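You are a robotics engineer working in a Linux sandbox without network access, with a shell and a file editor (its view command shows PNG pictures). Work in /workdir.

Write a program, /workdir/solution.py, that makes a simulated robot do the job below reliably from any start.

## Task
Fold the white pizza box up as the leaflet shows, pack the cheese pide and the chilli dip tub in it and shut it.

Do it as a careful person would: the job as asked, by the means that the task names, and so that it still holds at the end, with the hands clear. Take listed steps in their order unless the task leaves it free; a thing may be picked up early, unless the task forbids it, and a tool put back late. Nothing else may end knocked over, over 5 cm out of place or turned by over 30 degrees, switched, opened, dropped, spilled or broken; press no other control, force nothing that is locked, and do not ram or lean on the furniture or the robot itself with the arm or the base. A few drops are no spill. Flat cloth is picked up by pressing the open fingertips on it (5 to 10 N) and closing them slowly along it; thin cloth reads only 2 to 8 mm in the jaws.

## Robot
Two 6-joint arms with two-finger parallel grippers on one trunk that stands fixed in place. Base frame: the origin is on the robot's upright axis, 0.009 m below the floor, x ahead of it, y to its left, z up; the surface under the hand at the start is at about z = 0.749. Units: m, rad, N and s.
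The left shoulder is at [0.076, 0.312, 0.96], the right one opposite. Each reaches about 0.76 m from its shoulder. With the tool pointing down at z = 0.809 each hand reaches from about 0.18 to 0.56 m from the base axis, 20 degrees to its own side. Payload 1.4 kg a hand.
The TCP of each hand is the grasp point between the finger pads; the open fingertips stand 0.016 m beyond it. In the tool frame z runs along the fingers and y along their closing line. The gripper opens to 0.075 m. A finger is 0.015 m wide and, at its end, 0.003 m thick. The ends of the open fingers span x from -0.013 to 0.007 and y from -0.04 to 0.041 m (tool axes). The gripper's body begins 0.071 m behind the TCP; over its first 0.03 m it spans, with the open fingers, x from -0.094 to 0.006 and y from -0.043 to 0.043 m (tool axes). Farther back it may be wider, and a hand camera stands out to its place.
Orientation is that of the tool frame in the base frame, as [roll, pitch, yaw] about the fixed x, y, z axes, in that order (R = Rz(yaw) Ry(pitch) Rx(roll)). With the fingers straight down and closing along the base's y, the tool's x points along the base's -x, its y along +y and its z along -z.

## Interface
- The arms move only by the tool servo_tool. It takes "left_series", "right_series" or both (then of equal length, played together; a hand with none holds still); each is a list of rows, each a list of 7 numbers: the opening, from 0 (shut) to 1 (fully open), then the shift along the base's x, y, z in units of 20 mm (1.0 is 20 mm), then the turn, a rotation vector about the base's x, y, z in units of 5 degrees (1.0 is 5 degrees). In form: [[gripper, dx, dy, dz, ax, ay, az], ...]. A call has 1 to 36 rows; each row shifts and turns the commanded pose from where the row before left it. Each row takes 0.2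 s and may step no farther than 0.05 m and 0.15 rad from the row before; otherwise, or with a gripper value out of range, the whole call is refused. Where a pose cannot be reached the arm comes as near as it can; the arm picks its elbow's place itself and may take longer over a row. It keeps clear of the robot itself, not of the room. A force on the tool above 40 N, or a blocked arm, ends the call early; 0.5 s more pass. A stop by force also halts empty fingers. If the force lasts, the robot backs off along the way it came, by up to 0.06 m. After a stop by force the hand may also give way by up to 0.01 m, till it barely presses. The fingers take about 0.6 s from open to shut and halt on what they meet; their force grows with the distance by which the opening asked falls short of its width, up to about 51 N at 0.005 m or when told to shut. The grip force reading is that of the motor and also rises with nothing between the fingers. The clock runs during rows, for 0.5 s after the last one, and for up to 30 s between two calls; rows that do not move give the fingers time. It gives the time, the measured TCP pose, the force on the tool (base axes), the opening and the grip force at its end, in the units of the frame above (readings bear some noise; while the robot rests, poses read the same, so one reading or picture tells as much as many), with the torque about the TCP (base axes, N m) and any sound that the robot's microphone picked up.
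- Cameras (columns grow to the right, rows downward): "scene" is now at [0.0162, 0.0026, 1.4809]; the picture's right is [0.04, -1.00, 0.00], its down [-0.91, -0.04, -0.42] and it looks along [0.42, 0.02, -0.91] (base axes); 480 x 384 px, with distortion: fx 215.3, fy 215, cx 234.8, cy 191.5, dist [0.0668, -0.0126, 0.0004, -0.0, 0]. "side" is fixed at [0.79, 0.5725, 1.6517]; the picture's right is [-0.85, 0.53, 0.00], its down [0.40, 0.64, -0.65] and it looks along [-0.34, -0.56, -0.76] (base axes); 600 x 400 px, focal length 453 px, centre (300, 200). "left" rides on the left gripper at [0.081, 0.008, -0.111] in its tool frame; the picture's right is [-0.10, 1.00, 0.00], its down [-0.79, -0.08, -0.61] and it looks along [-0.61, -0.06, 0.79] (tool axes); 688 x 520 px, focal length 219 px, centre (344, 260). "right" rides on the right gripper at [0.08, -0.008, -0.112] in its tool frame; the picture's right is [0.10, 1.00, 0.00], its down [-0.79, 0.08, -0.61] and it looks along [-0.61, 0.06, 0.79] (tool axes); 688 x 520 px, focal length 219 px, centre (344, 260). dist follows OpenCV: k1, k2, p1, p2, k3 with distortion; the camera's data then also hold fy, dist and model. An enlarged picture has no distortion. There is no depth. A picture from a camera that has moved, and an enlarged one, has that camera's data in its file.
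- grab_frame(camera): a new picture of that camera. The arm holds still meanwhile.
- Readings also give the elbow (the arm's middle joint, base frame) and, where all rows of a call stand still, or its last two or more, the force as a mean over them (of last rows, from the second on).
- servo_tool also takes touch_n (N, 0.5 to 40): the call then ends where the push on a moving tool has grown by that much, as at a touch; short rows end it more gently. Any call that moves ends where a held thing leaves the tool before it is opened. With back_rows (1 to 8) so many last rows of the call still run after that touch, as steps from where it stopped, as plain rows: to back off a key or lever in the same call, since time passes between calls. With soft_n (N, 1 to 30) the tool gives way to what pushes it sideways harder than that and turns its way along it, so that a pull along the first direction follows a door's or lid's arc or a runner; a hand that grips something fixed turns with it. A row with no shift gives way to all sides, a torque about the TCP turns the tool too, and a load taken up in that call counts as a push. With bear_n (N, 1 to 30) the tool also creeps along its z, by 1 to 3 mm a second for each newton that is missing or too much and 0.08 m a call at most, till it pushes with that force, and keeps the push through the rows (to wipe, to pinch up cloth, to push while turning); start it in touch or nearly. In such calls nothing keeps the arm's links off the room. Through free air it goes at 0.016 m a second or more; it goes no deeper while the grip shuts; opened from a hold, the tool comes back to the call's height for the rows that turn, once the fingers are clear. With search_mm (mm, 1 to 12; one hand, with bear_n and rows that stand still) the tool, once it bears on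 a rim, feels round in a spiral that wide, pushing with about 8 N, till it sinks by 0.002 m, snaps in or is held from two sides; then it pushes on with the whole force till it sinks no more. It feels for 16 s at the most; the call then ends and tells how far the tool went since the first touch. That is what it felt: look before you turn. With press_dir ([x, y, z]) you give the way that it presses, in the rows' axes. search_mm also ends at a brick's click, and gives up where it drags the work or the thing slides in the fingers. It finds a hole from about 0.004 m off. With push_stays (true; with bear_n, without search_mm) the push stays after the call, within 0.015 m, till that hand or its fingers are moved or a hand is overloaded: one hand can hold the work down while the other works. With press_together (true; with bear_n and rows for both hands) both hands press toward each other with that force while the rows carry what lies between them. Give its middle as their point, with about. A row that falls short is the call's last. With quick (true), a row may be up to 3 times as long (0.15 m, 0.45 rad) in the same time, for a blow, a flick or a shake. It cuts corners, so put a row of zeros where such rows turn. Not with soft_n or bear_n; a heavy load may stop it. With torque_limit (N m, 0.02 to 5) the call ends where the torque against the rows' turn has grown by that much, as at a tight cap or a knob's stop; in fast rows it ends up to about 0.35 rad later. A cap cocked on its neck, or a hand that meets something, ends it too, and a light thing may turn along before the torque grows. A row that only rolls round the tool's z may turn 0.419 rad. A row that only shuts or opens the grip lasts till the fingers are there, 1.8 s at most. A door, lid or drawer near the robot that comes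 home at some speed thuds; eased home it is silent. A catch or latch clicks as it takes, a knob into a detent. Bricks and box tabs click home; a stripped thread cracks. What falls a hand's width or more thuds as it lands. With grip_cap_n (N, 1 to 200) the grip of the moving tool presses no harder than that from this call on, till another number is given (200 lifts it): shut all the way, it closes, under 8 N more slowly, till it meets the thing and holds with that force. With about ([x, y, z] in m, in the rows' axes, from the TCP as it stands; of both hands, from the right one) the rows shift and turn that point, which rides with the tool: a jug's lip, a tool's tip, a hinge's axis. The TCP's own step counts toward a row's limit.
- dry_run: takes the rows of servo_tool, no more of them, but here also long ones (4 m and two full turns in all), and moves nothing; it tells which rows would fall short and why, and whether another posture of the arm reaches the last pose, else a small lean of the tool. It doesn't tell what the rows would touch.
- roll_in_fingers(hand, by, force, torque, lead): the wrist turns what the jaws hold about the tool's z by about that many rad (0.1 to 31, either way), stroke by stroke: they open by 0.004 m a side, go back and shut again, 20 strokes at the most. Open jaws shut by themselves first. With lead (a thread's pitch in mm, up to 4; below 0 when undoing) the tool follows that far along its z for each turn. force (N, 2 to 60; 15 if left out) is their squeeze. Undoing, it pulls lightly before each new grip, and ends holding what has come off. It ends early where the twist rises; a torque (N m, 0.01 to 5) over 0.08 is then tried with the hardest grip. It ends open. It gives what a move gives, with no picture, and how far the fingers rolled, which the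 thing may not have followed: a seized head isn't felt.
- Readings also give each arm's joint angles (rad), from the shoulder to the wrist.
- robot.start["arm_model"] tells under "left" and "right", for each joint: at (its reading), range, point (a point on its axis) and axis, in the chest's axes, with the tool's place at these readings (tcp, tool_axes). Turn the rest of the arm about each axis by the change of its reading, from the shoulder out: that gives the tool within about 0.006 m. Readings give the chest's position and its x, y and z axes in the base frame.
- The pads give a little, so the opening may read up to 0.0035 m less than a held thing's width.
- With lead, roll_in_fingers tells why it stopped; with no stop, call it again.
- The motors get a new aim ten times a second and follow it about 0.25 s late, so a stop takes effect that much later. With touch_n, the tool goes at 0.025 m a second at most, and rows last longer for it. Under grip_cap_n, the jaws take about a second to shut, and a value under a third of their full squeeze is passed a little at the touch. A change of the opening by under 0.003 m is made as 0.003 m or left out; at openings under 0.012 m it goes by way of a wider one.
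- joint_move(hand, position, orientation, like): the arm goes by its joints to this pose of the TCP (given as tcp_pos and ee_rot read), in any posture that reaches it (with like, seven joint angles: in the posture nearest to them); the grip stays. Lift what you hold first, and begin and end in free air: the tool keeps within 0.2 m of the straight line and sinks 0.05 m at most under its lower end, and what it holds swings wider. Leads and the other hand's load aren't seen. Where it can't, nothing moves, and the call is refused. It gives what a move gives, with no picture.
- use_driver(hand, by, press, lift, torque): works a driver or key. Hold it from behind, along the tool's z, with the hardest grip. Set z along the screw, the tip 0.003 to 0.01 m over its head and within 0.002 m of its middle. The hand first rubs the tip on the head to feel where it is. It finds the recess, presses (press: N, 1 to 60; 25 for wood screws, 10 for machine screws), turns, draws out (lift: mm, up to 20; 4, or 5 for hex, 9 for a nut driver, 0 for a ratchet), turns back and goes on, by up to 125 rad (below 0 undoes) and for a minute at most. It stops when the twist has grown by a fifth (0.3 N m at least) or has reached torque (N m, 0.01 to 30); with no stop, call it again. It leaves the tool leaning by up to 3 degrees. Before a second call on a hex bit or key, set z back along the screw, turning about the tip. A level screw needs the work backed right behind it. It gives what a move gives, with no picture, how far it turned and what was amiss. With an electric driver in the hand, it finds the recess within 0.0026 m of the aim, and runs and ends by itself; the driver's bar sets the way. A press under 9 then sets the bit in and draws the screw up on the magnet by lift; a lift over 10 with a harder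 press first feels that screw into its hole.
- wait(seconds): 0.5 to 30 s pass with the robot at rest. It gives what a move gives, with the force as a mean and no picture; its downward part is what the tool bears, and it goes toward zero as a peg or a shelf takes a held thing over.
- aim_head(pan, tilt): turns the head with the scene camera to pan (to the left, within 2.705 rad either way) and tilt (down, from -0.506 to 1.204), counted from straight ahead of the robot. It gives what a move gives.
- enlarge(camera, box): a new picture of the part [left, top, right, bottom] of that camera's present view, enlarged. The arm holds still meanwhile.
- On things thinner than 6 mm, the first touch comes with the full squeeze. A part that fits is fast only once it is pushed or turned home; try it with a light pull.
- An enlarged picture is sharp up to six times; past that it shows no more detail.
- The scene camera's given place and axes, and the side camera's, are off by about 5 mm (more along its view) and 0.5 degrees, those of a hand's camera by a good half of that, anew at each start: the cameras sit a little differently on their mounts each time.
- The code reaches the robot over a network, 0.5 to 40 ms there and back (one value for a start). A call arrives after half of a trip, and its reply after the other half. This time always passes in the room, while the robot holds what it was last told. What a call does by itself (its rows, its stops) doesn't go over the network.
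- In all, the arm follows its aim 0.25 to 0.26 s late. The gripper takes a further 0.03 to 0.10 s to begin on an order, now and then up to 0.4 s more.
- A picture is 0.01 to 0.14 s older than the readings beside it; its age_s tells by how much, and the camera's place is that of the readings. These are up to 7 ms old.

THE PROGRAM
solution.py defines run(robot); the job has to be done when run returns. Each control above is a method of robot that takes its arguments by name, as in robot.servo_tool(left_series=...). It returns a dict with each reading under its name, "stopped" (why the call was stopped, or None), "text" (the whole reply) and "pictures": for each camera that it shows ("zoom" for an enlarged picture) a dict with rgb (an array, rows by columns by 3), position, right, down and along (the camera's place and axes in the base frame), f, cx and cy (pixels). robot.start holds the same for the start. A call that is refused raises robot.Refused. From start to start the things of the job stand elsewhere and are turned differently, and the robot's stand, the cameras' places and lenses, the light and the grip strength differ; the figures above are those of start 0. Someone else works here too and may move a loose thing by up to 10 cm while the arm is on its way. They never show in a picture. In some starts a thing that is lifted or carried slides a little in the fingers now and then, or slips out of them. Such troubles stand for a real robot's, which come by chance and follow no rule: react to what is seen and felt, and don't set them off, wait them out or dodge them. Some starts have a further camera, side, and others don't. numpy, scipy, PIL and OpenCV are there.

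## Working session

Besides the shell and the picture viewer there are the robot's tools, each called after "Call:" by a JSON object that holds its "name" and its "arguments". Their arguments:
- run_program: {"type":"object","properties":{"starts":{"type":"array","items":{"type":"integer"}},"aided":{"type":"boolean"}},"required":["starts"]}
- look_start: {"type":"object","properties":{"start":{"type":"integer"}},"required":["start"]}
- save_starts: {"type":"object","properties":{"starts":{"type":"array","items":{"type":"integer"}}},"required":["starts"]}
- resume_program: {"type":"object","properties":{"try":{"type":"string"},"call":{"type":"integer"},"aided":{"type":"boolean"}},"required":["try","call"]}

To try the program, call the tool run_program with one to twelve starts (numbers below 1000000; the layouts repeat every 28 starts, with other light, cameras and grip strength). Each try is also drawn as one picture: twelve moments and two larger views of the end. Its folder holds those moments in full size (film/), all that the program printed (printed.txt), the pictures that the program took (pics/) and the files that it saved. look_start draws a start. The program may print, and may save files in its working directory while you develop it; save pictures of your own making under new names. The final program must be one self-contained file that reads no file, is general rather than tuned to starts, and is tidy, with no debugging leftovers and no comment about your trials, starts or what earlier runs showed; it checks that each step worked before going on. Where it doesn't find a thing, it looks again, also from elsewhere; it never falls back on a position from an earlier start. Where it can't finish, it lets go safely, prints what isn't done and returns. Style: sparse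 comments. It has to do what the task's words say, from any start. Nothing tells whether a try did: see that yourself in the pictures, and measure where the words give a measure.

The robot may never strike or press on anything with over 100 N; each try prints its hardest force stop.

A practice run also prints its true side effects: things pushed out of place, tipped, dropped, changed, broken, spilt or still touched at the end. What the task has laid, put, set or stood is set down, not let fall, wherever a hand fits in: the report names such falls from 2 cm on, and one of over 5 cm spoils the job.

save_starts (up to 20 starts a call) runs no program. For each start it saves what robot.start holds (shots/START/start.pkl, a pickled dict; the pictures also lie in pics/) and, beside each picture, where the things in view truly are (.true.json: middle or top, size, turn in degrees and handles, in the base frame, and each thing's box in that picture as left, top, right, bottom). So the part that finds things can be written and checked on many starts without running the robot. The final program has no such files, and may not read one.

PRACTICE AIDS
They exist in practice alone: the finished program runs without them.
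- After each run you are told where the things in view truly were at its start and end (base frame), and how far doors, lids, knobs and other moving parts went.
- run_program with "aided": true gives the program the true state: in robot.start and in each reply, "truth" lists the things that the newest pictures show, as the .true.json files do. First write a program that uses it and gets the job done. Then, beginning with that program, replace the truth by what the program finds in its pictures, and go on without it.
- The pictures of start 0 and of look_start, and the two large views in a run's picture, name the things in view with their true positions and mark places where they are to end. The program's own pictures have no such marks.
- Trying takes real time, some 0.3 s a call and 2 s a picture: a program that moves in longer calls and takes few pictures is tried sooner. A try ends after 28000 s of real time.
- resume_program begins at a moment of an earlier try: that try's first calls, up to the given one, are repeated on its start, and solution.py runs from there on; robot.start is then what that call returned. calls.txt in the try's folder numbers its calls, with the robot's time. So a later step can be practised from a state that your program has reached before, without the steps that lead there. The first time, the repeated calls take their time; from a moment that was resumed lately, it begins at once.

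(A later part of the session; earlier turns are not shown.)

```bash
cd /workdir && sed -n 1,310p src/70_job.py
```

```text
LEANS = sorted(product((0, 12, 24, 36), (0, 12, 24, 36)), key=lambda lean: np.hypot(*lean))
LID_REST = 17


def pressing(hand, origin, point, rotation, force, hover=70):
    x, y = point
    path = Path(hand, origin).to((x, y, hover), rotation, 0)
    return path.to((x, y, 14), part="press").to((x, y, 1), speed=40).to((x, y, 3), force=(0, 0, -force))


def let_go(path, hover=70):
    x, y, _ = path.rows[-1].point
    return path.to(force=(0, 0, 0), part="leave").to((x, y, hover))


def on_panel(angles, name, point):
    """Where a point of the flat blank (mm) gets to when the panels are folded so."""
    return apply(Box(np.eye(4), angles).frame_of(name), mm(*point)) / MM


def arc(start, end, step=8):
    return np.linspace(start, end, 1 + int(np.ceil(abs(end - start) / step)))


def rest_after(angle):
    """The angle that a crease springs back to."""
    return 0.6 * angle - 3


def in_plane(slant):
    """A hand that lies in the flat blank's plane, camera toward the base: from the lid's end (0) or its right (90)."""
    return turn(-EZ * rad(slant)) @ np.array([[1, 0, 0], [0, 0, -1], [0, 1, 0.0]])


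def roll_under(path, y, flattest):
    """Lift the side's edge by friction, and walk the finger's pad under it from one corner to the other."""
    path.to((173, y, 65), attitude(0, 7, 0, 8), OPEN, edge=-7)
    path.to((172, y, 12), part="down").to((171, y, -7), speed=40)
    path.to((168, y, -3), part="under", speed=20).to((164, y, -1), force=(-3.5, 0, -1.5), speed=5)
    path.to((164, y, 16), force=(-3.5, 0, 0), speed=30)
    for out, back, yaw in ((7, 30, 8), (15, 30, -8), (35, 25, -8), (flattest - 5, 15, -8)):
        path.to(rotation=attitude(0, out, back, yaw), speed=30)
    path.to((154, y, 7), attitude(0, flattest), force=(-1, 0, 0), speed=30)


class Job(Bench):
    def crowding(self, poses, room):
        rim = apply(poses[..., None, :, :], EDGE_POINT[EDGE_CUT][::5])
        return (np.maximum(room - self.plan.at(self.space, rim).min(-1), 0) / 0.01) ** 2

    def work_place(self):
        """A pose for the blank, lid away from the robot, that both hands reach and that is clear of other things."""
        x, y, yaw = np.array(list(product(np.arange(0.33, 0.48, 0.01), np.arange(-0.2, 0.1, 0.01), range(-16, 17, 4)))).T
        poses = level(np.c_[x, y, 0 * x + self.table], rad(yaw - 90))
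        front = apply(poses[:, None], mm((-135, -120, 0), (135, -120, 0)))
        beside = apply(poses[:, None], mm((-185, -10, 0), (185, -10, 0)))
        cost = ((x - 0.38) / 0.04) ** 2 + (y / 0.05) ** 2 + (yaw / 10) ** 2 + self.crowding(poses, 0.03)
        cost += (np.maximum(0.38 - x - 0.22 * abs(rad(yaw)), 0) / 0.008) ** 2
        cost += (np.maximum(self.plan.at(self.overhang, front).max(-1) + 0.005, 0) / 0.01) ** 2
        cost += (np.maximum(0.05 - self.plan.at(self.space, beside).min(-1), 0) / 0.01) ** 2
        return poses[cost.argmin()]

    def slide_way(self, goal):
        """Poses that take the blank to the goal, clear of other things and on the table."""
        start, end = (apply(pose, BLANK_MIDDLE) for pose in (self.box.pose, goal))
        detours = np.array(list(product(np.arange(-0.12, 0.121, 0.015), np.arange(-0.21, 0.121, 0.015), [0])))
        bends = (norm(detours[:, None] - detours, axis=-1) / 0.03) ** 2
        straight = norm(detours, axis=1).argmin()
        short = wrap(bearing(goal[:3, 0]) - self.box.yaw)
        ways = []
        for angle in [short] + [short - np.sign(short) * 2 * np.pi] * int(abs(short) > rad(140)):
            t = np.linspace(0, 1, max(6, int(abs(angle) / rad(10)) + 2))
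            poses = level((start + np.outer(t, end - start))[:, None] + detours, 0.0)
            poses = poses @ level(np.zeros(3), self.box.yaw + t * angle)[:, None] @ level(-BLANK_MIDDLE, 0.0)
            costs = self.crowding(poses, 0.035)
            costs += (np.maximum(self.plan.at(self.overhang, apply(poses, BLANK_MIDDLE)) + 0.21, 0) / 0.02) ** 2
            total, steps = np.where(np.arange(len(detours)) == straight, 0, np.inf), []
            for cost in costs[1:]:
                steps.append((total + bends).argmin(1))
                total = (total + bends).min(1) + cost + 1
            nodes = [straight]
            for step in steps[::-1]:
                nodes.insert(0, step[nodes[0]])
            ways.append((total[straight], poses[np.arange(len(t)), nodes]))
        return min(ways, key=lambda way: way[0])[1]

    def drag_paths(self, hand, way):
        spots = mm(*[(s * x, y, 0) for s in (1, -1) for x, y in
                     ((143, -45), (143, 0), (143, 45), (95, -140), (95, 170), (95, 220), (70, 262), (0, 262), (0, -140))])
        tracks = apply(way[:, None], spots)
        middles = apply(way, BLANK_MIDDLE)[:, None]
        merit = (hand.side * (middles - tracks)[..., 1]).min(0)
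        merit -= np.maximum(norm((tracks - hand.shoulder)[..., :2], axis=-1).max(0) - 0.45, 0)
        merit -= self.plan.at(self.overhang, tracks).max(0) > -0.03
        origin = level(self.table * EZ, rad(-90))
        for i in np.argsort(-merit)[:3]:
            track = apply(inverse(origin), tracks[:, i]) / MM * [hand.side, 1, 0]
            for (out, back), spin in product(LEANS, (45, 90, 0)):
                path = pressing(hand, origin, track[0, :2], attitude(spin, out, back), 7, hover=45)
                for before, point in zip(track, track[1:]):
                    pull = unit(point - before) * min(2.8, norm(track[-1] - track[0]) / 4)
                    path.to(point + 3 * EZ, force=pull - 7 * EZ, part="drag", speed=60)
                yield let_go(path, 45)

    def place_blank(self):
        self.survey()
        goal = self.work_place()
        for _ in range(10):
            way = self.slide_way(goal)
            self.clear_tub(way)
            miss = difference(goal, self.box.pose)
            log("  goal", goal[:2, 3], deg(bearing(goal[:3, 0])), "miss", (miss[:2] * 1000).round(), deg(miss[5]).round())  #dev
            if norm(miss[:3]) < 0.015 and abs(miss[5]) < rad(5):
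                return
            way = way[:8]
            right = self.room().best(self.drag_paths(self.right, way))
            left = self.room(right).best(self.drag_paths(self.left, way))
            self.travel(self.room(), left, right)
            if self.sight(self.right):
                for part in ("press", "drag", "leave"):
                    self.play(left[part], right[part])
                self.box = Box(way[-1])
            self.look()
            self.survey()
        raise Failed("the blank does not slide into place")

    def carry_paths(self, hand, thing, goals, rise):
        """Take a thing across its width, and set it down at one of the goals."""
        pose = self.places[thing]
        if thing is PIDE:
            turns, depth, leans = (0, 180), 3, [(0, 0), (14, 0), (-14, 0), (26, 0), (-26, 0), (36, 0)]
            leans += [(out, back) for back in (8, -8, 15, -15) for out in (26, 36, 14, -14)]
        else:
            turns, depth, leans = range(0, 360, 30), 11, [(0, 0), (12, 0), (24, 0), (36, 0)]
        starts = [pose @ level(np.zeros(3), rad(angle)) for angle in turns]
        starts.sort(key=lambda start: start[:3, 0] @ (pose[:3, 3] - hand.shoulder))
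        for lean, goal, start in product(leans, goals, starts[:7]):
            def at(place, height):
                return place[:3, 3] / MM + height * EZ, place[:3, :3] @ attitude(90, *lean)

            path = Path(hand, np.eye(4), side=1).to(*at(start, 70), OPEN)
            path.to(*at(start, depth), part="down", speed=50).to(gap=25, part="grip")
            path.to(*at(start, depth + 15), part="lift", speed=30).to(*at(start, depth + rise), part="carry", speed=60)
            path.to(*at(goal, depth + rise), speed=100)
            path.to(*at(goal, depth + 10), part="lower", speed=60).to(*at(goal, depth - 3), speed=20)
            yield path.to(gap=2 * thing.size[1] / MM + 13, part="leave").to().to().to(*at(goal, 75))

    def carry(self, thing, goals, rise):
        for _ in range(4):
            hands = sorted(self.hands, key=lambda hand: norm(hand.shoulder - self.places[thing][:3, 3]))
            path = self.room(without=[thing.name]).best(
                (path for hand in hands for path in self.carry_paths(hand, thing, goals, rise)), touching=0.034, enough=0.003)
            hand, expected = path.hand, self.places[thing]
            self.travel(self.room(), path)
            seen = self.spot(thing, self.hand_view(hand), expected[:3, 3])
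            if seen is None:
                raise Failed("the %s is not where it was seen" % thing.name)
            spin = wrap(2 * difference(seen, expected)[5]) / 2 * (thing is PIDE)
            self.places[thing] = level(seen[:3, 3], bearing(expected[:3, 0]) + spin)
            found(self, thing)  #dev
            if norm((seen - expected)[:3, 3]) < 0.012 and abs(spin) < 0.12:
                break
        picking = Path(hand, self.places[thing] @ inverse(expected), side=1, rows=path.rows)
        self.play(picking["down"])
        self.play(picking["grip"], grip_cap_n=thing.grip)
        self.call("wait", seconds=1.5)
        try:
            for move in (picking["lift"], path["carry"], path["lower"]):
                self.play(move)
                if hand.gap < 0.035:
                    raise Failed("the %s is not in the fingers" % thing.name)
            if hand.tip()[2] > MM * path["lower"].rows[-1].point[2] + 0.012:
                raise Failed("the %s does not go down" % thing.name)
        except (Failed, self.robot.Refused):
            if hand.gap > 0.035:
                rows = path["carry"].rows
                here = np.argmin([norm(MM * row.point - hand.tip()) for row in rows])
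                self.play(path.pick(rows[here::-1]))
                self.play(picking.pick([row._replace(gap=25) for row in path["down"].rows]).to(gap=OPEN).to().to())
            raise
        self.play(path["leave"])
        self.places[thing] = min(goals, key=lambda goal: norm(goal[:3, 3] - hand.tip()))

    def clear_tub(self, way):
        """Set the tub aside if it stands where the blank or the hands have to go."""
        swept = cKDTree(apply(way[:, None], GRID[covers(GRID)]).reshape(-1, 3)[:, :2])
        beside = apply(way[-1], mm((190, -10, 0), (160, -120, 0), (170, 150, 0)))[:, :2]
        tub = self.places[TUB][:3, 3]

        def space(points):
            return np.minimum(swept.query(points[..., :2])[0], cKDTree(beside).query(points[..., :2])[0] - 0.025)

        if space(tub) > 0.055:
            return
        spots = np.array(list(product(np.arange(0.27, 0.52, 0.015), np.arange(-0.56, -0.15, 0.015), [self.table])))
        cost = norm(spots - tub, axis=1) + 10 * np.maximum(0.1 - space(spots), 0)
        cost += 20 * np.maximum(self.plan.at(self.overhang, spots) + 0.06, 0)
        cost += 5 * np.maximum(0.035 - self.plan.at(self.space, spots), 0)
        self.carry(TUB, [level(spots[cost.argmin()], rad(yaw)) for yaw in (180, 150, 210)], 16)
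        self.park(self.room())

    def pack(self, thing):
        self.look()
        self.locate(thing)
        if thing is PIDE:
            spots = [(-8, y, yaw) for y in (-12, -4) for yaw in (173, -7)]
        else:
            taken = apply(inverse(self.box.pose) @ self.places[PIDE], mm(*[(x, 0, 0) for x in range(-70, 71, 10)]))
            spots = sorted(((70, 24), (70, 30), (-70, 26), (70, -24), (-70, -24)),
                           key=lambda spot: -min(norm(taken - mm(*spot, 0), axis=1).min(), 0.042))
            spots = [(*spots[0], yaw) for yaw in (-90, 90, -70, -110, -50)]
        self.carry(thing, [self.box.pose @ level(mm(x, y, 3), rad(yaw)) for x, y, yaw in spots], 80)
        rim = apply(inverse(self.look().pose) @ self.locate(thing), heading(np.arange(0, 6.2, 0.3)) * (*thing.size, 0))
        if (abs(rim[:, :2] - mm(0, 7)) > mm(116, 61)).any():
            raise Failed("the %s does not lie inside the box" % thing.name)

    def holding(self, hand, spots, force, room, leans=LEANS[:9]):
        return room.best(let_go(pressing(hand, self.box.pose, spot, attitude(spin, out, back), force))
                         for spot in spots for (out, back), spin in product(leans, (0, 30, -30, 60, 90, -60)))

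    def approach(self, *paths):
        """Bring the hands over their work, and make sure that the box is still there."""
        self.travel(self.room(), *paths)
        if not any(self.sight(path.hand) for path in paths):
            raise Failed("the box is not where it was seen")

    def hand_over(self, leaving, holding):
        self.play(leaving["leave"])
        self.travel(self.room(), holding)
        self.play(holding["press"])

    def side_paths(self, hand, angle):
        """Get a finger under a flat side, or behind one that stands, and fold it to an angle."""
        now = self.box[sided(hand.side, "side")]
        for flattest, y, back in product((55, 48, 42), (-10, -35, 15), (0, 12, 24)):
            path = Path(hand, self.box.pose, finger=1)

            def push(angles, part):
                for a in angles:
                    point = on_panel({"right side": a}, "right side", (155, y, 0))
                    force = np.interp(a, (15, 130, 150), (2, 4, 16)) * (part == "fold") * turn(-EY * rad(a))[:, 2]
                    path.to(point, attitude(0, np.clip(66 - 0.75 * a, 0, flattest), back), force=force, edge=0, part=part)

            if now > 25:
                path.to((175, y, 70), attitude(0, np.clip(80 - 0.75 * now, 0, flattest), back), OPEN)
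                path.to((175, y, 15), part="down")
                push([now - 12], "down")
            else:
                roll_under(path, y, flattest)
            push(arc(max(now - 4, 15), angle), "fold")
            push(arc(angle, rest_after(angle) - 12, 12), "ease")
            yield path.to((140, y, 70), part="leave")

    def stopping(self, hand, y, room):
        """Keep the blank from sliding toward this hand, but leave it free to tip."""
        angle = self.box[sided(hand.side, "side")]
        if angle < 25:
            return self.holding(hand, [(145, y)], 18, room)

        def path(lean, back):
            way = Path(hand, self.box.pose).to((165, y, 70), attitude(0, lean + 90 - angle, back), 0)
            way.to((134, y, 3), part="press").to((127, y, 2), speed=20).to((127, y, 0), force=(0, 0, -9))
            return way.to(force=(0, 0, 0), part="leave").to((140, y, 10)).to((165, y, 70))

        return room.best((path(*leans) for leans in product((24, 16, 32), (0, 12, 24))), touching=0.06)

    def fold_side(self, hand, angle):
        name, helper = sided(hand.side, "side"), self.other(hand)
        work = self.room(without=[name]).best(self.side_paths(hand, angle))
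        room = self.room(work)
        hold = self.holding(helper, [(x, y) for x in (10, 35, 60) for y in (0, -30, 30)], 24, room)
        if self.box[name] > 25:
            self.approach(work, hold)
            self.play(work["down"], hold["press"])
        else:
            stop = self.stopping(helper, work.rows[0].point[1], room)
            self.approach(work, stop)
            self.play(work["down"], stop["press"])
            self.play(work["under"])
            self.hand_over(stop, hold)
        self.follow(work["fold"], 23)
        self.call("wait", seconds=10)
        self.ease_off(work, hold)

    def ease_off(self, work, hold):
        self.play(work["ease"])
        self.play(work["leave"])
        self.play(hold["leave"])

    def turn_paths(self, hand, side, name, grips, goal, gap, skew=0):
        """Pinch a panel and turn it about its crease; the paths that get nearest to the goal come first."""
        box = self.box.seen_from(side)
        now, paths = box[name], []
        for point, rotation in grips:
            def at(angle, spin=None, rise=0):
                T, S = (box.folded({name: a}).frame_of(name) for a in (angle, angle if spin is None else spin))
                return apply(T, mm(*point)) / MM - rise * S[:3, :3] @ rotation[:, 2], S[:3, :3] @ rotation

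            angles = arc(now + skew, goal, 6)
            probe = Path(hand, self.box.pose, side=side, rows=[Row("", *at(a), 0, (0, 0, 0), 0) for a in angles])
            angles = angles[probe.solve()[3] > 0.12]
            if len(angles) < 2 or abs(angles[0] - now) > 52:
                continue
            first, last = angles[[0, -1]]
            path = Path(hand, self.box.pose, side=side).to(*at(now, first, 45), gap).to(*at(now, first), part="down")
            path.to(*at(first), 0, part="grip", speed=30).to()
            for a in arc(first, last, 14):
                path.to(*at(a), part="fold")
            for a in arc(last, max(rest_after(last) + 5, first), 14):
                path.to(*at(a), part="ease")
```

```bash
cd /workdir && sed -n 311,600p src/70_job.py; cat src/80_run.py src/90_main.py
```

```text
            path.to(*at(min(a, rest_after(last) + 8), a), gap - 10, speed=30).to()
            path.to(*at(min(a, rest_after(last) + 8), a, 45), part="leave")
            paths.append((abs(goal - last) // 10, path))
        return [path for _, path in sorted(paths, key=lambda pair: pair[0])]

    def fold_ear(self, hand, end, angle):
        name, way = sided(hand.side, end + " ear"), 1 if end == "back" else -1
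        upright = turn(EY * np.pi / 2)
        grips = [((146, way * y, 1.5), upright @ attitude(spin + 90 - 90 * way, 0, -way * lean))
                 for lean in (0, -12, 12, -22) for y, spin in ((107, 0), (114, 180))]
        work = self.room(without=[name]).best(self.turn_paths(hand, hand.side, sided(1, end + " ear"), grips, angle, 36), touching=0.04)
        hold = self.holding(self.other(hand), [(x, y) for x in (30, 55, 80) for y in (0, -20, 20)], 16, self.room(work))
        self.approach(work, hold)
        self.play(work["down"], hold["press"])
        self.play(work["grip"], grip_cap_n=40)
        self.play(work["fold"])
        self.call("wait", seconds=6)
        self.ease_off(work, hold)

    def tip_paths(self, hand, wall, angle):
        """Hold a side and stand the box on a wall that lies on the table, which folds that wall."""
        box, panel = self.box.seen_from(hand.side), PANELS[wall]
        way = panel.out[1]
        for shift, lean in product((0.09, 0.12, 0.06, 0.15, 0.03), (-20, -12) if way < 0 else (32, 24, 16)):
            grip = box.frame_of("right side") @ frame(turn(EY * np.pi / 2) @ attitude(0, 0, lean), mm(140, -30 * way - 4, 1.5))

            def at(a, rise=0):
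                R = turn(-panel.axis * rad(a))
                T = frame(R, panel.pivot - R @ panel.pivot - shift * panel.out * np.interp(a, (15, 55, 90), (0, 1, 0.9))) @ grip
                return T[:3, 3] / MM + rise * EZ, T[:3, :3]

            path = Path(hand, self.box.pose).to(*at(0, 50), 36).to(*at(0), part="down")
            path.to(gap=0, part="grip", speed=30).to()
            for a in arc(0, angle):
                path.to(*at(a), force=(0, 0, -np.interp(a, (0, 20, 55, 75), (0, 2, 2, 7))), part="fold")
            for a in arc(angle, 0):
                path.to(*at(a), force=(0, 0, -np.interp(a, (0, 25), (9, 0))), part="ease")
            yield path.to().to(force=(0, 0, 0)).to(gap=36, part="leave").to().to(*at(0, 50))

    def raise_wall(self, wall, angle):
        paths = (path for pair in zip(*(self.tip_paths(hand, wall, angle) for hand in self.hands)) for path in pair)
        work = self.room(without=["base"]).best(paths)
        self.approach(work)
        self.play(work["down"])
        self.play(work["grip"], grip_cap_n=50)
        self.play(work["fold"])
        self.call("wait", seconds=8)
        self.play(work["ease"], grip_cap_n=7)
        self.play(work["leave"])

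    def bracing(self, hand, room):
        """Hold a side upright, pressing the box onto the table."""
        x = on_panel({"right side": self.box[sided(hand.side, "side")]}, "right side", (140, 0, 1.5))[0]

        def path(y, back):
            way = Path(hand, self.box.pose).to((x, y, 70), attitude(0, 0, back), 36)
            way.to((x, y, 14), part="press").to((122, y, 4), speed=40).to((121.5, y, 3), gap=0, force=(0, 0, -2), speed=30)
            way.to().to(force=(0, 0, -20))
            return way.to(force=(0, 0, 0), part="leave").to(gap=36).to().to((x, y, 70))

        return room.best((path(*place) for place in ((8, 0), (14, 10), (20, 20))), touching=0.05)

    def roll_paths(self, hand):
        """One finger tips the inner wall over the ears; the other then backs the front wall, and both squeeze."""
        now, bent = self.box["front"], self.box["rim"] + self.box["inner"]
        for x, out in product((20, 45, 67), (28, 36, 18)):
            def point(front, bend):
                rim = min(0.85 * bend, 90)
                edge = on_panel({"front": front, "rim": rim, "inner": bend - rim}, "inner", (x, -165, 0))
                overlap = np.interp(bend, (115, 155), (12, 3))
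                return edge + turn(-EX * rad(max(front + bend, 110))) @ (0, overlap, -1) - 1.5 * EY

            def push(force, slope):
                return force * turn(-EX * rad(slope))[:, 1]

            path = Path(hand, self.box.pose, finger=1).to(point(now, bent) + (0, -10, 35), attitude(90, out), 0, edge=4)
            path.to(point(now, bent) + (0, -8, 0.12 * bent - 4), part="down")
            for front in arc(now, 90, 7):
                path.to(point(front, bent + max(front - 70, 0) / 2), force=push(2, front + bent - 85), part="tip")
            for bend in arc(bent + 20, 140, 9):
                front = np.interp(bend, (60, 90), (91, 89.5))
                spot = point(front, bend)
                path.to(spot, gap=min(bend - 20, spot[1] + 86), force=push(7, bend - 2), part="fold")
            path.to((x, -46, 20), gap=28, force=(0, -3, -3), part="squeeze", speed=40)
            path.to((x, -46, 10), force=(0, -1, -8), speed=20).to((x, -46, 12), force=(0, 0, -1))
            path.to((x, -62, 15), gap=13, speed=15).to((x, -64, 15), gap=0).to().to()
            path.to(force=(0, 0, -8), part="seat").to((x, -65, 5), force=(0, 0, -18), speed=10).to()
            path.to(force=(0, 0, 0), part="ease").to(gap=16).to().to(gap=28).to()
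            yield path.to((x, -65, 70), part="leave")

    def roll_front(self):
        work = self.room(without=["front"]).best(p for pair in zip(*map(self.roll_paths, self.hands)) for p in pair)
        hold = self.bracing(self.other(work.hand), self.room(work))
        self.approach(work, hold)
        self.play(work["down"], hold["press"], grip_cap_n=40)
        self.play(work["tip"])
        self.clicks = 0
        self.follow(work["fold"], 16)
        self.play(work["squeeze"], grip_cap_n=50)
        self.play(work["seat"], grip_cap_n=13)
        self.ease_off(work, hold)
        self.box = self.box.folded({"front": 90, "rim": 82, "inner": 98})
        for hand, force in ((self.right, 24), (self.left, 26), (self.right, 30)):
            if self.clicks < 2 and self.look(front=(20, 93))["front"] > 75:
                self.press_down(hand, (40, -65, 49), force)

    def press_down(self, hand, point, force):
        """Press on a point of the box with shut fingers."""
        def path(spin, out):
            way = Path(hand, self.box.pose).to(np.add(point, (0, 0, 40)), attitude(spin, out), 0)
            way.to(np.add(point, (0, 0, 5)), part="press").to(point, speed=15).to(force=(0, 0, -force)).to()
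            return way.to(force=(0, 0, 0), part="leave").to(np.add(point, (0, 0, 40)))

        work = self.room(without=["base"]).best(path(spin, out) for out in (0, 12, 24) for spin in (0, 20, -20))
        self.approach(work)
        self.play(work["press"])
        self.play(work["leave"])

    def shift_paths(self, hand, goal):
        move = inverse(self.box.pose) @ goal
        for x, out in product((0, 40), (15, 30)):
            point = apply(move, mm(hand.side * x, -68, 28)) / MM * [hand.side, 1, 1]
            path = Path(hand, self.box.pose).to((x, -68, 70), attitude(90, out), 36).to((x, -68, 28), part="down")
            path.to(gap=0, part="grip").to().to()
            path.to(point, attitude(90, out, 0, hand.side * deg(bearing(move[:3, 0]))), part="slide", speed=50).to()
            yield path.to(gap=30, part="leave").to().to(point + 45 * EZ)

    def shift_box(self, leeway=1):
        """Slide the box by its front wall to where both hands reach the lid."""
        self.survey()
        x, y, yaw = np.array(list(product(np.arange(0.32, 0.42, 0.005), np.arange(-0.16, 0.08, 0.01), range(-12, 13, 3)))).T
        poses = level(np.c_[x, y, 0 * x + self.table], rad(yaw - 90))
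        front = apply(poses[:, None], mm((-123, -73, 0), (123, -73, 0)))
        outline = apply(poses[:, None] @ inverse(self.box.pose), self.box.cloud()[::7])
        cost = ((x - 0.36) / 0.02) ** 2 + (y / 0.04) ** 2 + (yaw / 6) ** 2
        cost += (np.maximum(self.plan.at(self.overhang, front).max(-1) + 0.008, 0) / 0.003) ** 2
        cost += (np.maximum(0.035 - self.plan.at(self.space, outline).min(-1), 0) / 0.005) ** 2
        goal = poses[cost.argmin()]
        log("  shift to", goal[:2, 3], deg(bearing(goal[:3, 0])))  #dev
        if (abs(difference(goal, self.box.pose)[[0, 1, 5]]) < leeway * np.array([0.012, 0.02, 0.07])).all():
            return
        work = self.room(without=["base"]).best(p for pair in zip(*(self.shift_paths(h, goal) for h in self.hands)) for p in pair)
        self.approach(work)
        self.play(work["down"])
        self.play(work["grip"], grip_cap_n=20)
        self.play(work["slide"])
        self.play(work["leave"])
        self.box = Box(goal, self.box.angles)
        self.look()

    def anchoring(self, hand, room):
        """Hold the box by its front wall, out of the lid's way."""
        def path(x, out):
            way = Path(hand, self.box.pose).to((x, -68, 70), attitude(90, out), 30).to((x, -68, 22), part="press", speed=60)
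            way.to(gap=0, part="grip", speed=30).to().to(force=(0, 0, -10))
            return way.to(force=(0, 0, 0), part="leave").to(gap=28).to().to().to((x, -68, 62))

        return room.best((path(x, out) for x, out in ((80, 28), (80, 36), (78, 44), (85, 18))), touching=0.04, part="grip")

    def lift_paths(self, hand):
        """The fingers get under a wing's edge and lift the lid and the back wall by it."""
        now = self.box["back"]
        for y, lean, yaw in product((215, 200, 185), (40, 46, 33), (0, -15, -30)):
            def under(back):
                edge = on_panel({"back": back}, "right wing", (153.7, y, 0))
                return edge - 17 * np.array([np.sin(rad(lean)), -0.5, np.cos(rad(lean))])

            path = Path(hand, self.box.pose).to(under(now - 3) + (35, 0, 50), attitude(-90, lean, 0, yaw), 0, edge=6)
            path.to(under(now - 3) + (28, 0, 0), part="down").to(under(now - 3), speed=40)
            for back in arc(now, 97):
                path.to(under(back), force=2 * turn(EX * rad(back))[:, 2] - EX, part="fold", speed=70)
            for back in arc(90, 36):
                path.to(under(back), force=(back - 36) / 50 * turn(EX * rad(back))[:, 2], part="ease")
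            yield path.to(under(36) + (35, 0, 0), part="leave").to(under(36) + (45, 0, 40))

    def lift_back(self):
        work = self.room(without=["back"]).best(path for pair in zip(*map(self.lift_paths, self.hands)) for path in pair)
        room = self.room(work, extra=[self.box.folded({"back": 91, "lid": 10}).cloud()])
        hold = self.holding(self.other(work.hand), [(x, y) for y in (0, -20) for x in (30, 60)], 18, room)
        self.approach(hold, work)
        self.play(work["down"], hold["press"])
        self.play(work["fold"])
        self.call("wait", seconds=8)
        self.ease_off(work, hold)
        self.box = self.box.folded({"back": 45})

    def steering(self, hand, name, point, slant, skew, stages):
        """Pinch a wing or the flap and take it through stages: part, angles (back, lid, panel, hand's slant), push."""
        box = self.box.seen_from(hand.side)

        def at(back, lid, angle, slant, spin=0, rise=0):
            T, S = (box.folded({"back": back, "lid": lid, name: a}).frame_of(name) for a in (angle, angle + spin))
            R = S[:3, :3] @ in_plane(slant)
            return apply(T, mm(*point, 1.5)) / MM - rise * R[:, 2], R

        state, spin = np.array([box["back"], box["lid"], box[name], slant]), max(skew - box[name], 0)
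        path = Path(hand, self.box.pose).to(*at(*state, spin, 45), 48).to(*at(*state, spin), part="down")
        state[2] += spin
        path.to(*at(*state), 0, part="grip", speed=30).to().to().to().to().to().to()
        for part, goal, push in stages:
            for state in np.linspace(state, goal, 2 + int(abs(goal - state).max() / 8))[1:]:
                path.to(*at(*state), force=-push * turn(EX * rad(state[0] + 0.6 * state[1]))[:, 1], part=part)
        return path.to(gap=36, speed=30).to().to(*at(*state, 0, 50), part="leave")

    def wing_paths(self, hand, angle):
        now = self.box[sided(hand.side, "wing")]
        for goal, skew, slant in product((angle, angle - 6, angle - 12), (32, 42), (38, 32)):
            first = max(now, skew)
            yield self.steering(hand, "right wing", (141, 210), 80 if self.box["lid"] < 8 else 55, skew, [
                ("lift", (80, 15, first, slant), 0), ("fold", (85, 25, first, slant), 5), ("fold", (62, 45, first, slant), 6),
                ("fold", (62, 26, first + 30, slant), 0), ("fold", (62, 26, goal, slant), 0),
                ("ease", (47, LID_REST, rest_after(goal) + 8, slant), 0)])

    def flap_paths(self, angle):
        for (back, lid, goal), skew, slant, hand in product(((20, 12, angle), (14, 12, angle), (14, 12, angle - 8)),
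                                                            (36, 46), (25, 35), self.hands):
            yield self.steering(hand, "flap", (25, 268), slant, skew, [
                ("lift", (42, LID_REST, 60, slant), 0), ("fold", (38, LID_REST, 95, slant), -3),
                ("fold", (back, lid, goal, slant), -6), ("ease", (32, LID_REST, rest_after(goal) + 8, slant), 0)])

    def turn_in(self, name, paths, angle):
        """Fold a wing or the flap with one of these paths while the other hand holds the box."""
        work = self.room(without=["back"]).best(paths, touching=0.03)
        hold = self.anchoring(self.other(work.hand), self.room(work))
        self.approach(hold, work)
        self.play(work["down"], hold["press"])
        self.play(hold["grip"], grip_cap_n=40)
        self.play(work["grip"], grip_cap_n=45 if name == "flap" else 9)
        self.play(work["lift"])
        self.play(work["fold"], grip_cap_n=45)
        self.call("wait", seconds=12)
        self.ease_off(work, hold)
        self.box = self.box.folded({"lid": LID_REST, name: rest_after(angle)})

    def fold_wing(self, hand, angle):
        self.turn_in(sided(hand.side, "wing"), self.wing_paths(hand, angle), angle)

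    def fold_flap(self, angle):
        self.turn_in("flap", self.flap_paths(angle), angle)

    def closing_paths(self, hand):
        """The fingers get behind the lid from the side and ride on it as it comes down."""
        now = min(self.box["back"] + self.box["lid"], 118)
        for spin, tilt in product((0, 30), (0, 7, 14, 22, 30)):
            def ride(slope, part, push=2.5, off=0):
                back = np.interp(slope, (now - 20, now, 122), (self.box["back"] - 15, self.box["back"], 90))
                spot = np.interp(slope, (95, 130), (85, 45)) + off, np.interp(slope, (50, 95, 130), (185, 205, 226)), 0
                normal = turn(EX * rad(slope))[:, 2]
                point = on_panel({"back": back, "lid": slope - back}, "lid", spot) - normal * np.interp(slope, (80, 130), (20, 3))
                leans = np.interp(slope, (90, 140), (55, 40)), np.interp(slope, (70, 110, 150), (tilt, tilt - 20, 0))
                path.to(point, attitude(spin, *leans), 0, force=push * normal, part=part, speed=60)

            path = Path(hand, self.box.pose)
            ride(now - 8, "start", 0, 70)
            ride(now - 8, "down", 0)
            for part, slopes in (("fold", arc(now, 147)), ("tuck", [153]), ("lower", arc(157, 163, 1)), ("enter", [166, 168]),
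                                 ("shut", [172, 176, 180])):
                for slope in slopes:
                    ride(slope, part, np.interp(slope, (now, 120), (0, 2.6)))
            ride(183, "shut", 9)
            yield path.to(force=(0, 0, 0), part="leave").to(path.rows[-1].point + (20, 0, 60))

    def tuck_paths(self, hand):
        """One finger holds the box down by its front wall; the other opens and guides the flap in behind that wall."""
        for back, out, x in product((32, 28, 24), (15, 24, 6), (25, 50)):
            path = Path(hand, self.box.pose, finger=-1).to((x, -69, 75), attitude(90, out, back), 0, edge=6)
            path.to((x, -69, 55), part="press").to((x, -69, 49), speed=15).to(force=(0, 0, -11))
            path.to(rotation=attitude(90, out, 9), gap=12, part="tuck", speed=25).to()
            for lean, tilt in ((out + 22, 10), (out, 12), (out + 22, 14), (out, 17)):
                path.to(rotation=attitude(90, lean, tilt), part="lower", speed=40)
            path.to(rotation=attitude(90, out + 22, 22), gap=9, part="enter", speed=40)
            path.to((x, -70, 49), attitude(90, out, 26), 0, part="shut", speed=40)
            yield path.to(force=(0, 0, 0), part="leave").to((x, -76, 60), speed=30).to((x + 40, -95, 75))

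    def shut(self):
        work = self.room(without=["back"]).best(self.closing_paths(self.right))
        tuck = self.room(work, without=["base"]).best(self.tuck_paths(self.left))
        self.approach(tuck, work)
        self.play(work["down"], tuck["press"])
        self.play(work["fold"])
        self.play(tuck["tuck"], work["tuck"])
        self.play(tuck["lower"], work["lower"])
        self.play(tuck["enter"], work["enter"])
        self.play(tuck["shut"])
        self.play(work["shut"])
        self.call("wait", seconds=8)
        self.play(work["leave"])
        self.play(tuck["leave"])


class Packer(Job):
    """Takes the steps in their order, checks each one, and tries it again if need be."""

    def recover(self):
        """Take the push off, let go, and draw both hands back."""
        orders = {}
        for hand in self.hands:
            T = hand.chain(hand.q)[0]
            steps = np.outer([0, 0, 0, 0, 0.02, 0.04, 0.06], unit(EZ - T[:3, 2])) * (norm(hand.aim - hand.home) > 0.1)
            aims = np.clip(hand.solve(frame(T[:3, :3], T[:3, 3] + steps))[0], *(hand.limits + [0.03, -0.03]).T)
            orders[hand] = (aims, np.full(len(aims), min(hand.gap + 0.02, MM * OPEN)))
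        for move in (lambda: self.send(orders), lambda: self.park(self.room(), self.left), lambda: self.park(self.room())):
            with suppress(Failed, self.robot.Refused):
                move()

    def achieve(self, task, action, check=None, tries=3):
        self.task = task
        for attempt in range(tries):
            try:
                action(attempt)
                done = True
            except (Failed, self.robot.Refused) as trouble:
                oops()  #dev
                print("Trouble (%s): %s" % (task, trouble))
                done = False
                self.recover()
            if check and check(attempt) or not check and done:
                checkpoint(self, task)  #dev
                return
            if self.box and not check:
                self.look()
            log("AGAIN", task)  #dev
        raise Failed("it did not work in %d tries" % tries)

    def fold(self, name, action, least, **ranges):
        self.achieve("fold the " + name, action, lambda attempt: self.look(**ranges)[name] > least - 3 * attempt, 4)

    def rolled(self, attempt):
        if self.clicks:
            self.box = self.box.folded({"front": 90, "rim": 90, "inner": 90, "left side": 89, "right side": 89})
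        if self.look(front=(20, 93))["front"] > 75:
            self.box = self.box.folded({"front": 90})
            return True
        self.box = self.box.folded({"rim": 45, "inner": 45})
        for _ in range(2):
            self.look(inner=(-45, 70), front=(15, 75))
        return False

    def stays_shut(self, attempt):
        self.box = self.box.folded({"back": 50, "lid": 50})
        self.park(self.room())
        view = self.close_up(self.box.folded({"back": 25, "lid": 10}).cloud())
        if shows_slit(view, self.box):
            return True
        boxes = (self.box.folded({"back": back, "lid": lid}) for back in range(25, 91, 5) for lid in range(back - 35, back + 11, 5))
        self.box = max(boxes, key=lambda box: support(view, box, "back"))
        self.look(back=(self.box["back"] - 12, self.box["back"] + 12), flap=(20, 100))
        return False

    def shut_again(self, attempt):
        if self.box["back"] + self.box["lid"] > 150:
            return self.press_down(self.right, (30, -40, 46), 12)
        if self.box["flap"] < 60:
            self.fold_flap(130)
            self.look(back=(10, 70), flap=(-10, 110))
        self.shut()

    def work(self):
        self.achieve("find the flat box", lambda _: self.first_look())
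        self.achieve("find the box with the hands", lambda _: self.calibrate())
        self.achieve("lay the box ready", lambda _: self.place_blank())
        for hand in (self.right, self.left):
            side, front, back = (sided(hand.side, name) for name in ("side", "front ear", "back ear"))
            self.fold(side, lambda n: self.fold_side(hand, 145 + 3 * n), 80, **{side: (0, 120), front: (-48, 6), back: (-48, 6)})
        for hand, (end, least) in product((self.right, self.left), (("front", 80), ("back", 85))):
            side, ear = sided(hand.side, "side"), sided(hand.side, end + " ear")
            self.fold(ear, lambda n: self.fold_ear(hand, end, 154 + 5 * n), least, **{side: (60, 110), ear: (-48, 140)})
        self.fold("front", lambda _: self.raise_wall("front", 92), 26, front=(0, 90), back=(-2, 14))
        self.achieve("roll the front wall over the ears", lambda _: self.roll_front(), self.rolled)
        self.fold("back", lambda n: self.raise_wall("back", 60 + 5 * n), 15, back=(0, 90))
        self.achieve("move the box within reach", lambda _: self.shift_box())
        self.fold("back", lambda _: self.lift_back(), 36, back=(5, 70))
        for hand in (self.right, self.left):
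            wing = sided(hand.side, "wing")
            self.fold(wing, lambda n: self.fold_wing(hand, 152 + 3 * n), 82, back=(10, 70), **{wing: (-10, 110)})
        self.fold("flap", lambda _: self.fold_flap(130), 62, back=(10, 70), flap=(-10, 110))
        self.achieve("move the box within reach", lambda _: self.shift_box(2.5))
        for thing in (PIDE, TUB):
            self.achieve("pack the " + thing.name, lambda _: self.pack(thing), tries=5)
        self.achieve("shut the box", self.shut_again, self.stays_shut)


def run(robot):
    job = Packer(robot)
    try:
        job.work()
    except (Failed, robot.Refused) as trouble:
        job.recover()
        print("Not done, from this step on: %s (%s)." % (job.task, trouble))
    else:
        print("The box is folded, packed and shut.")
```

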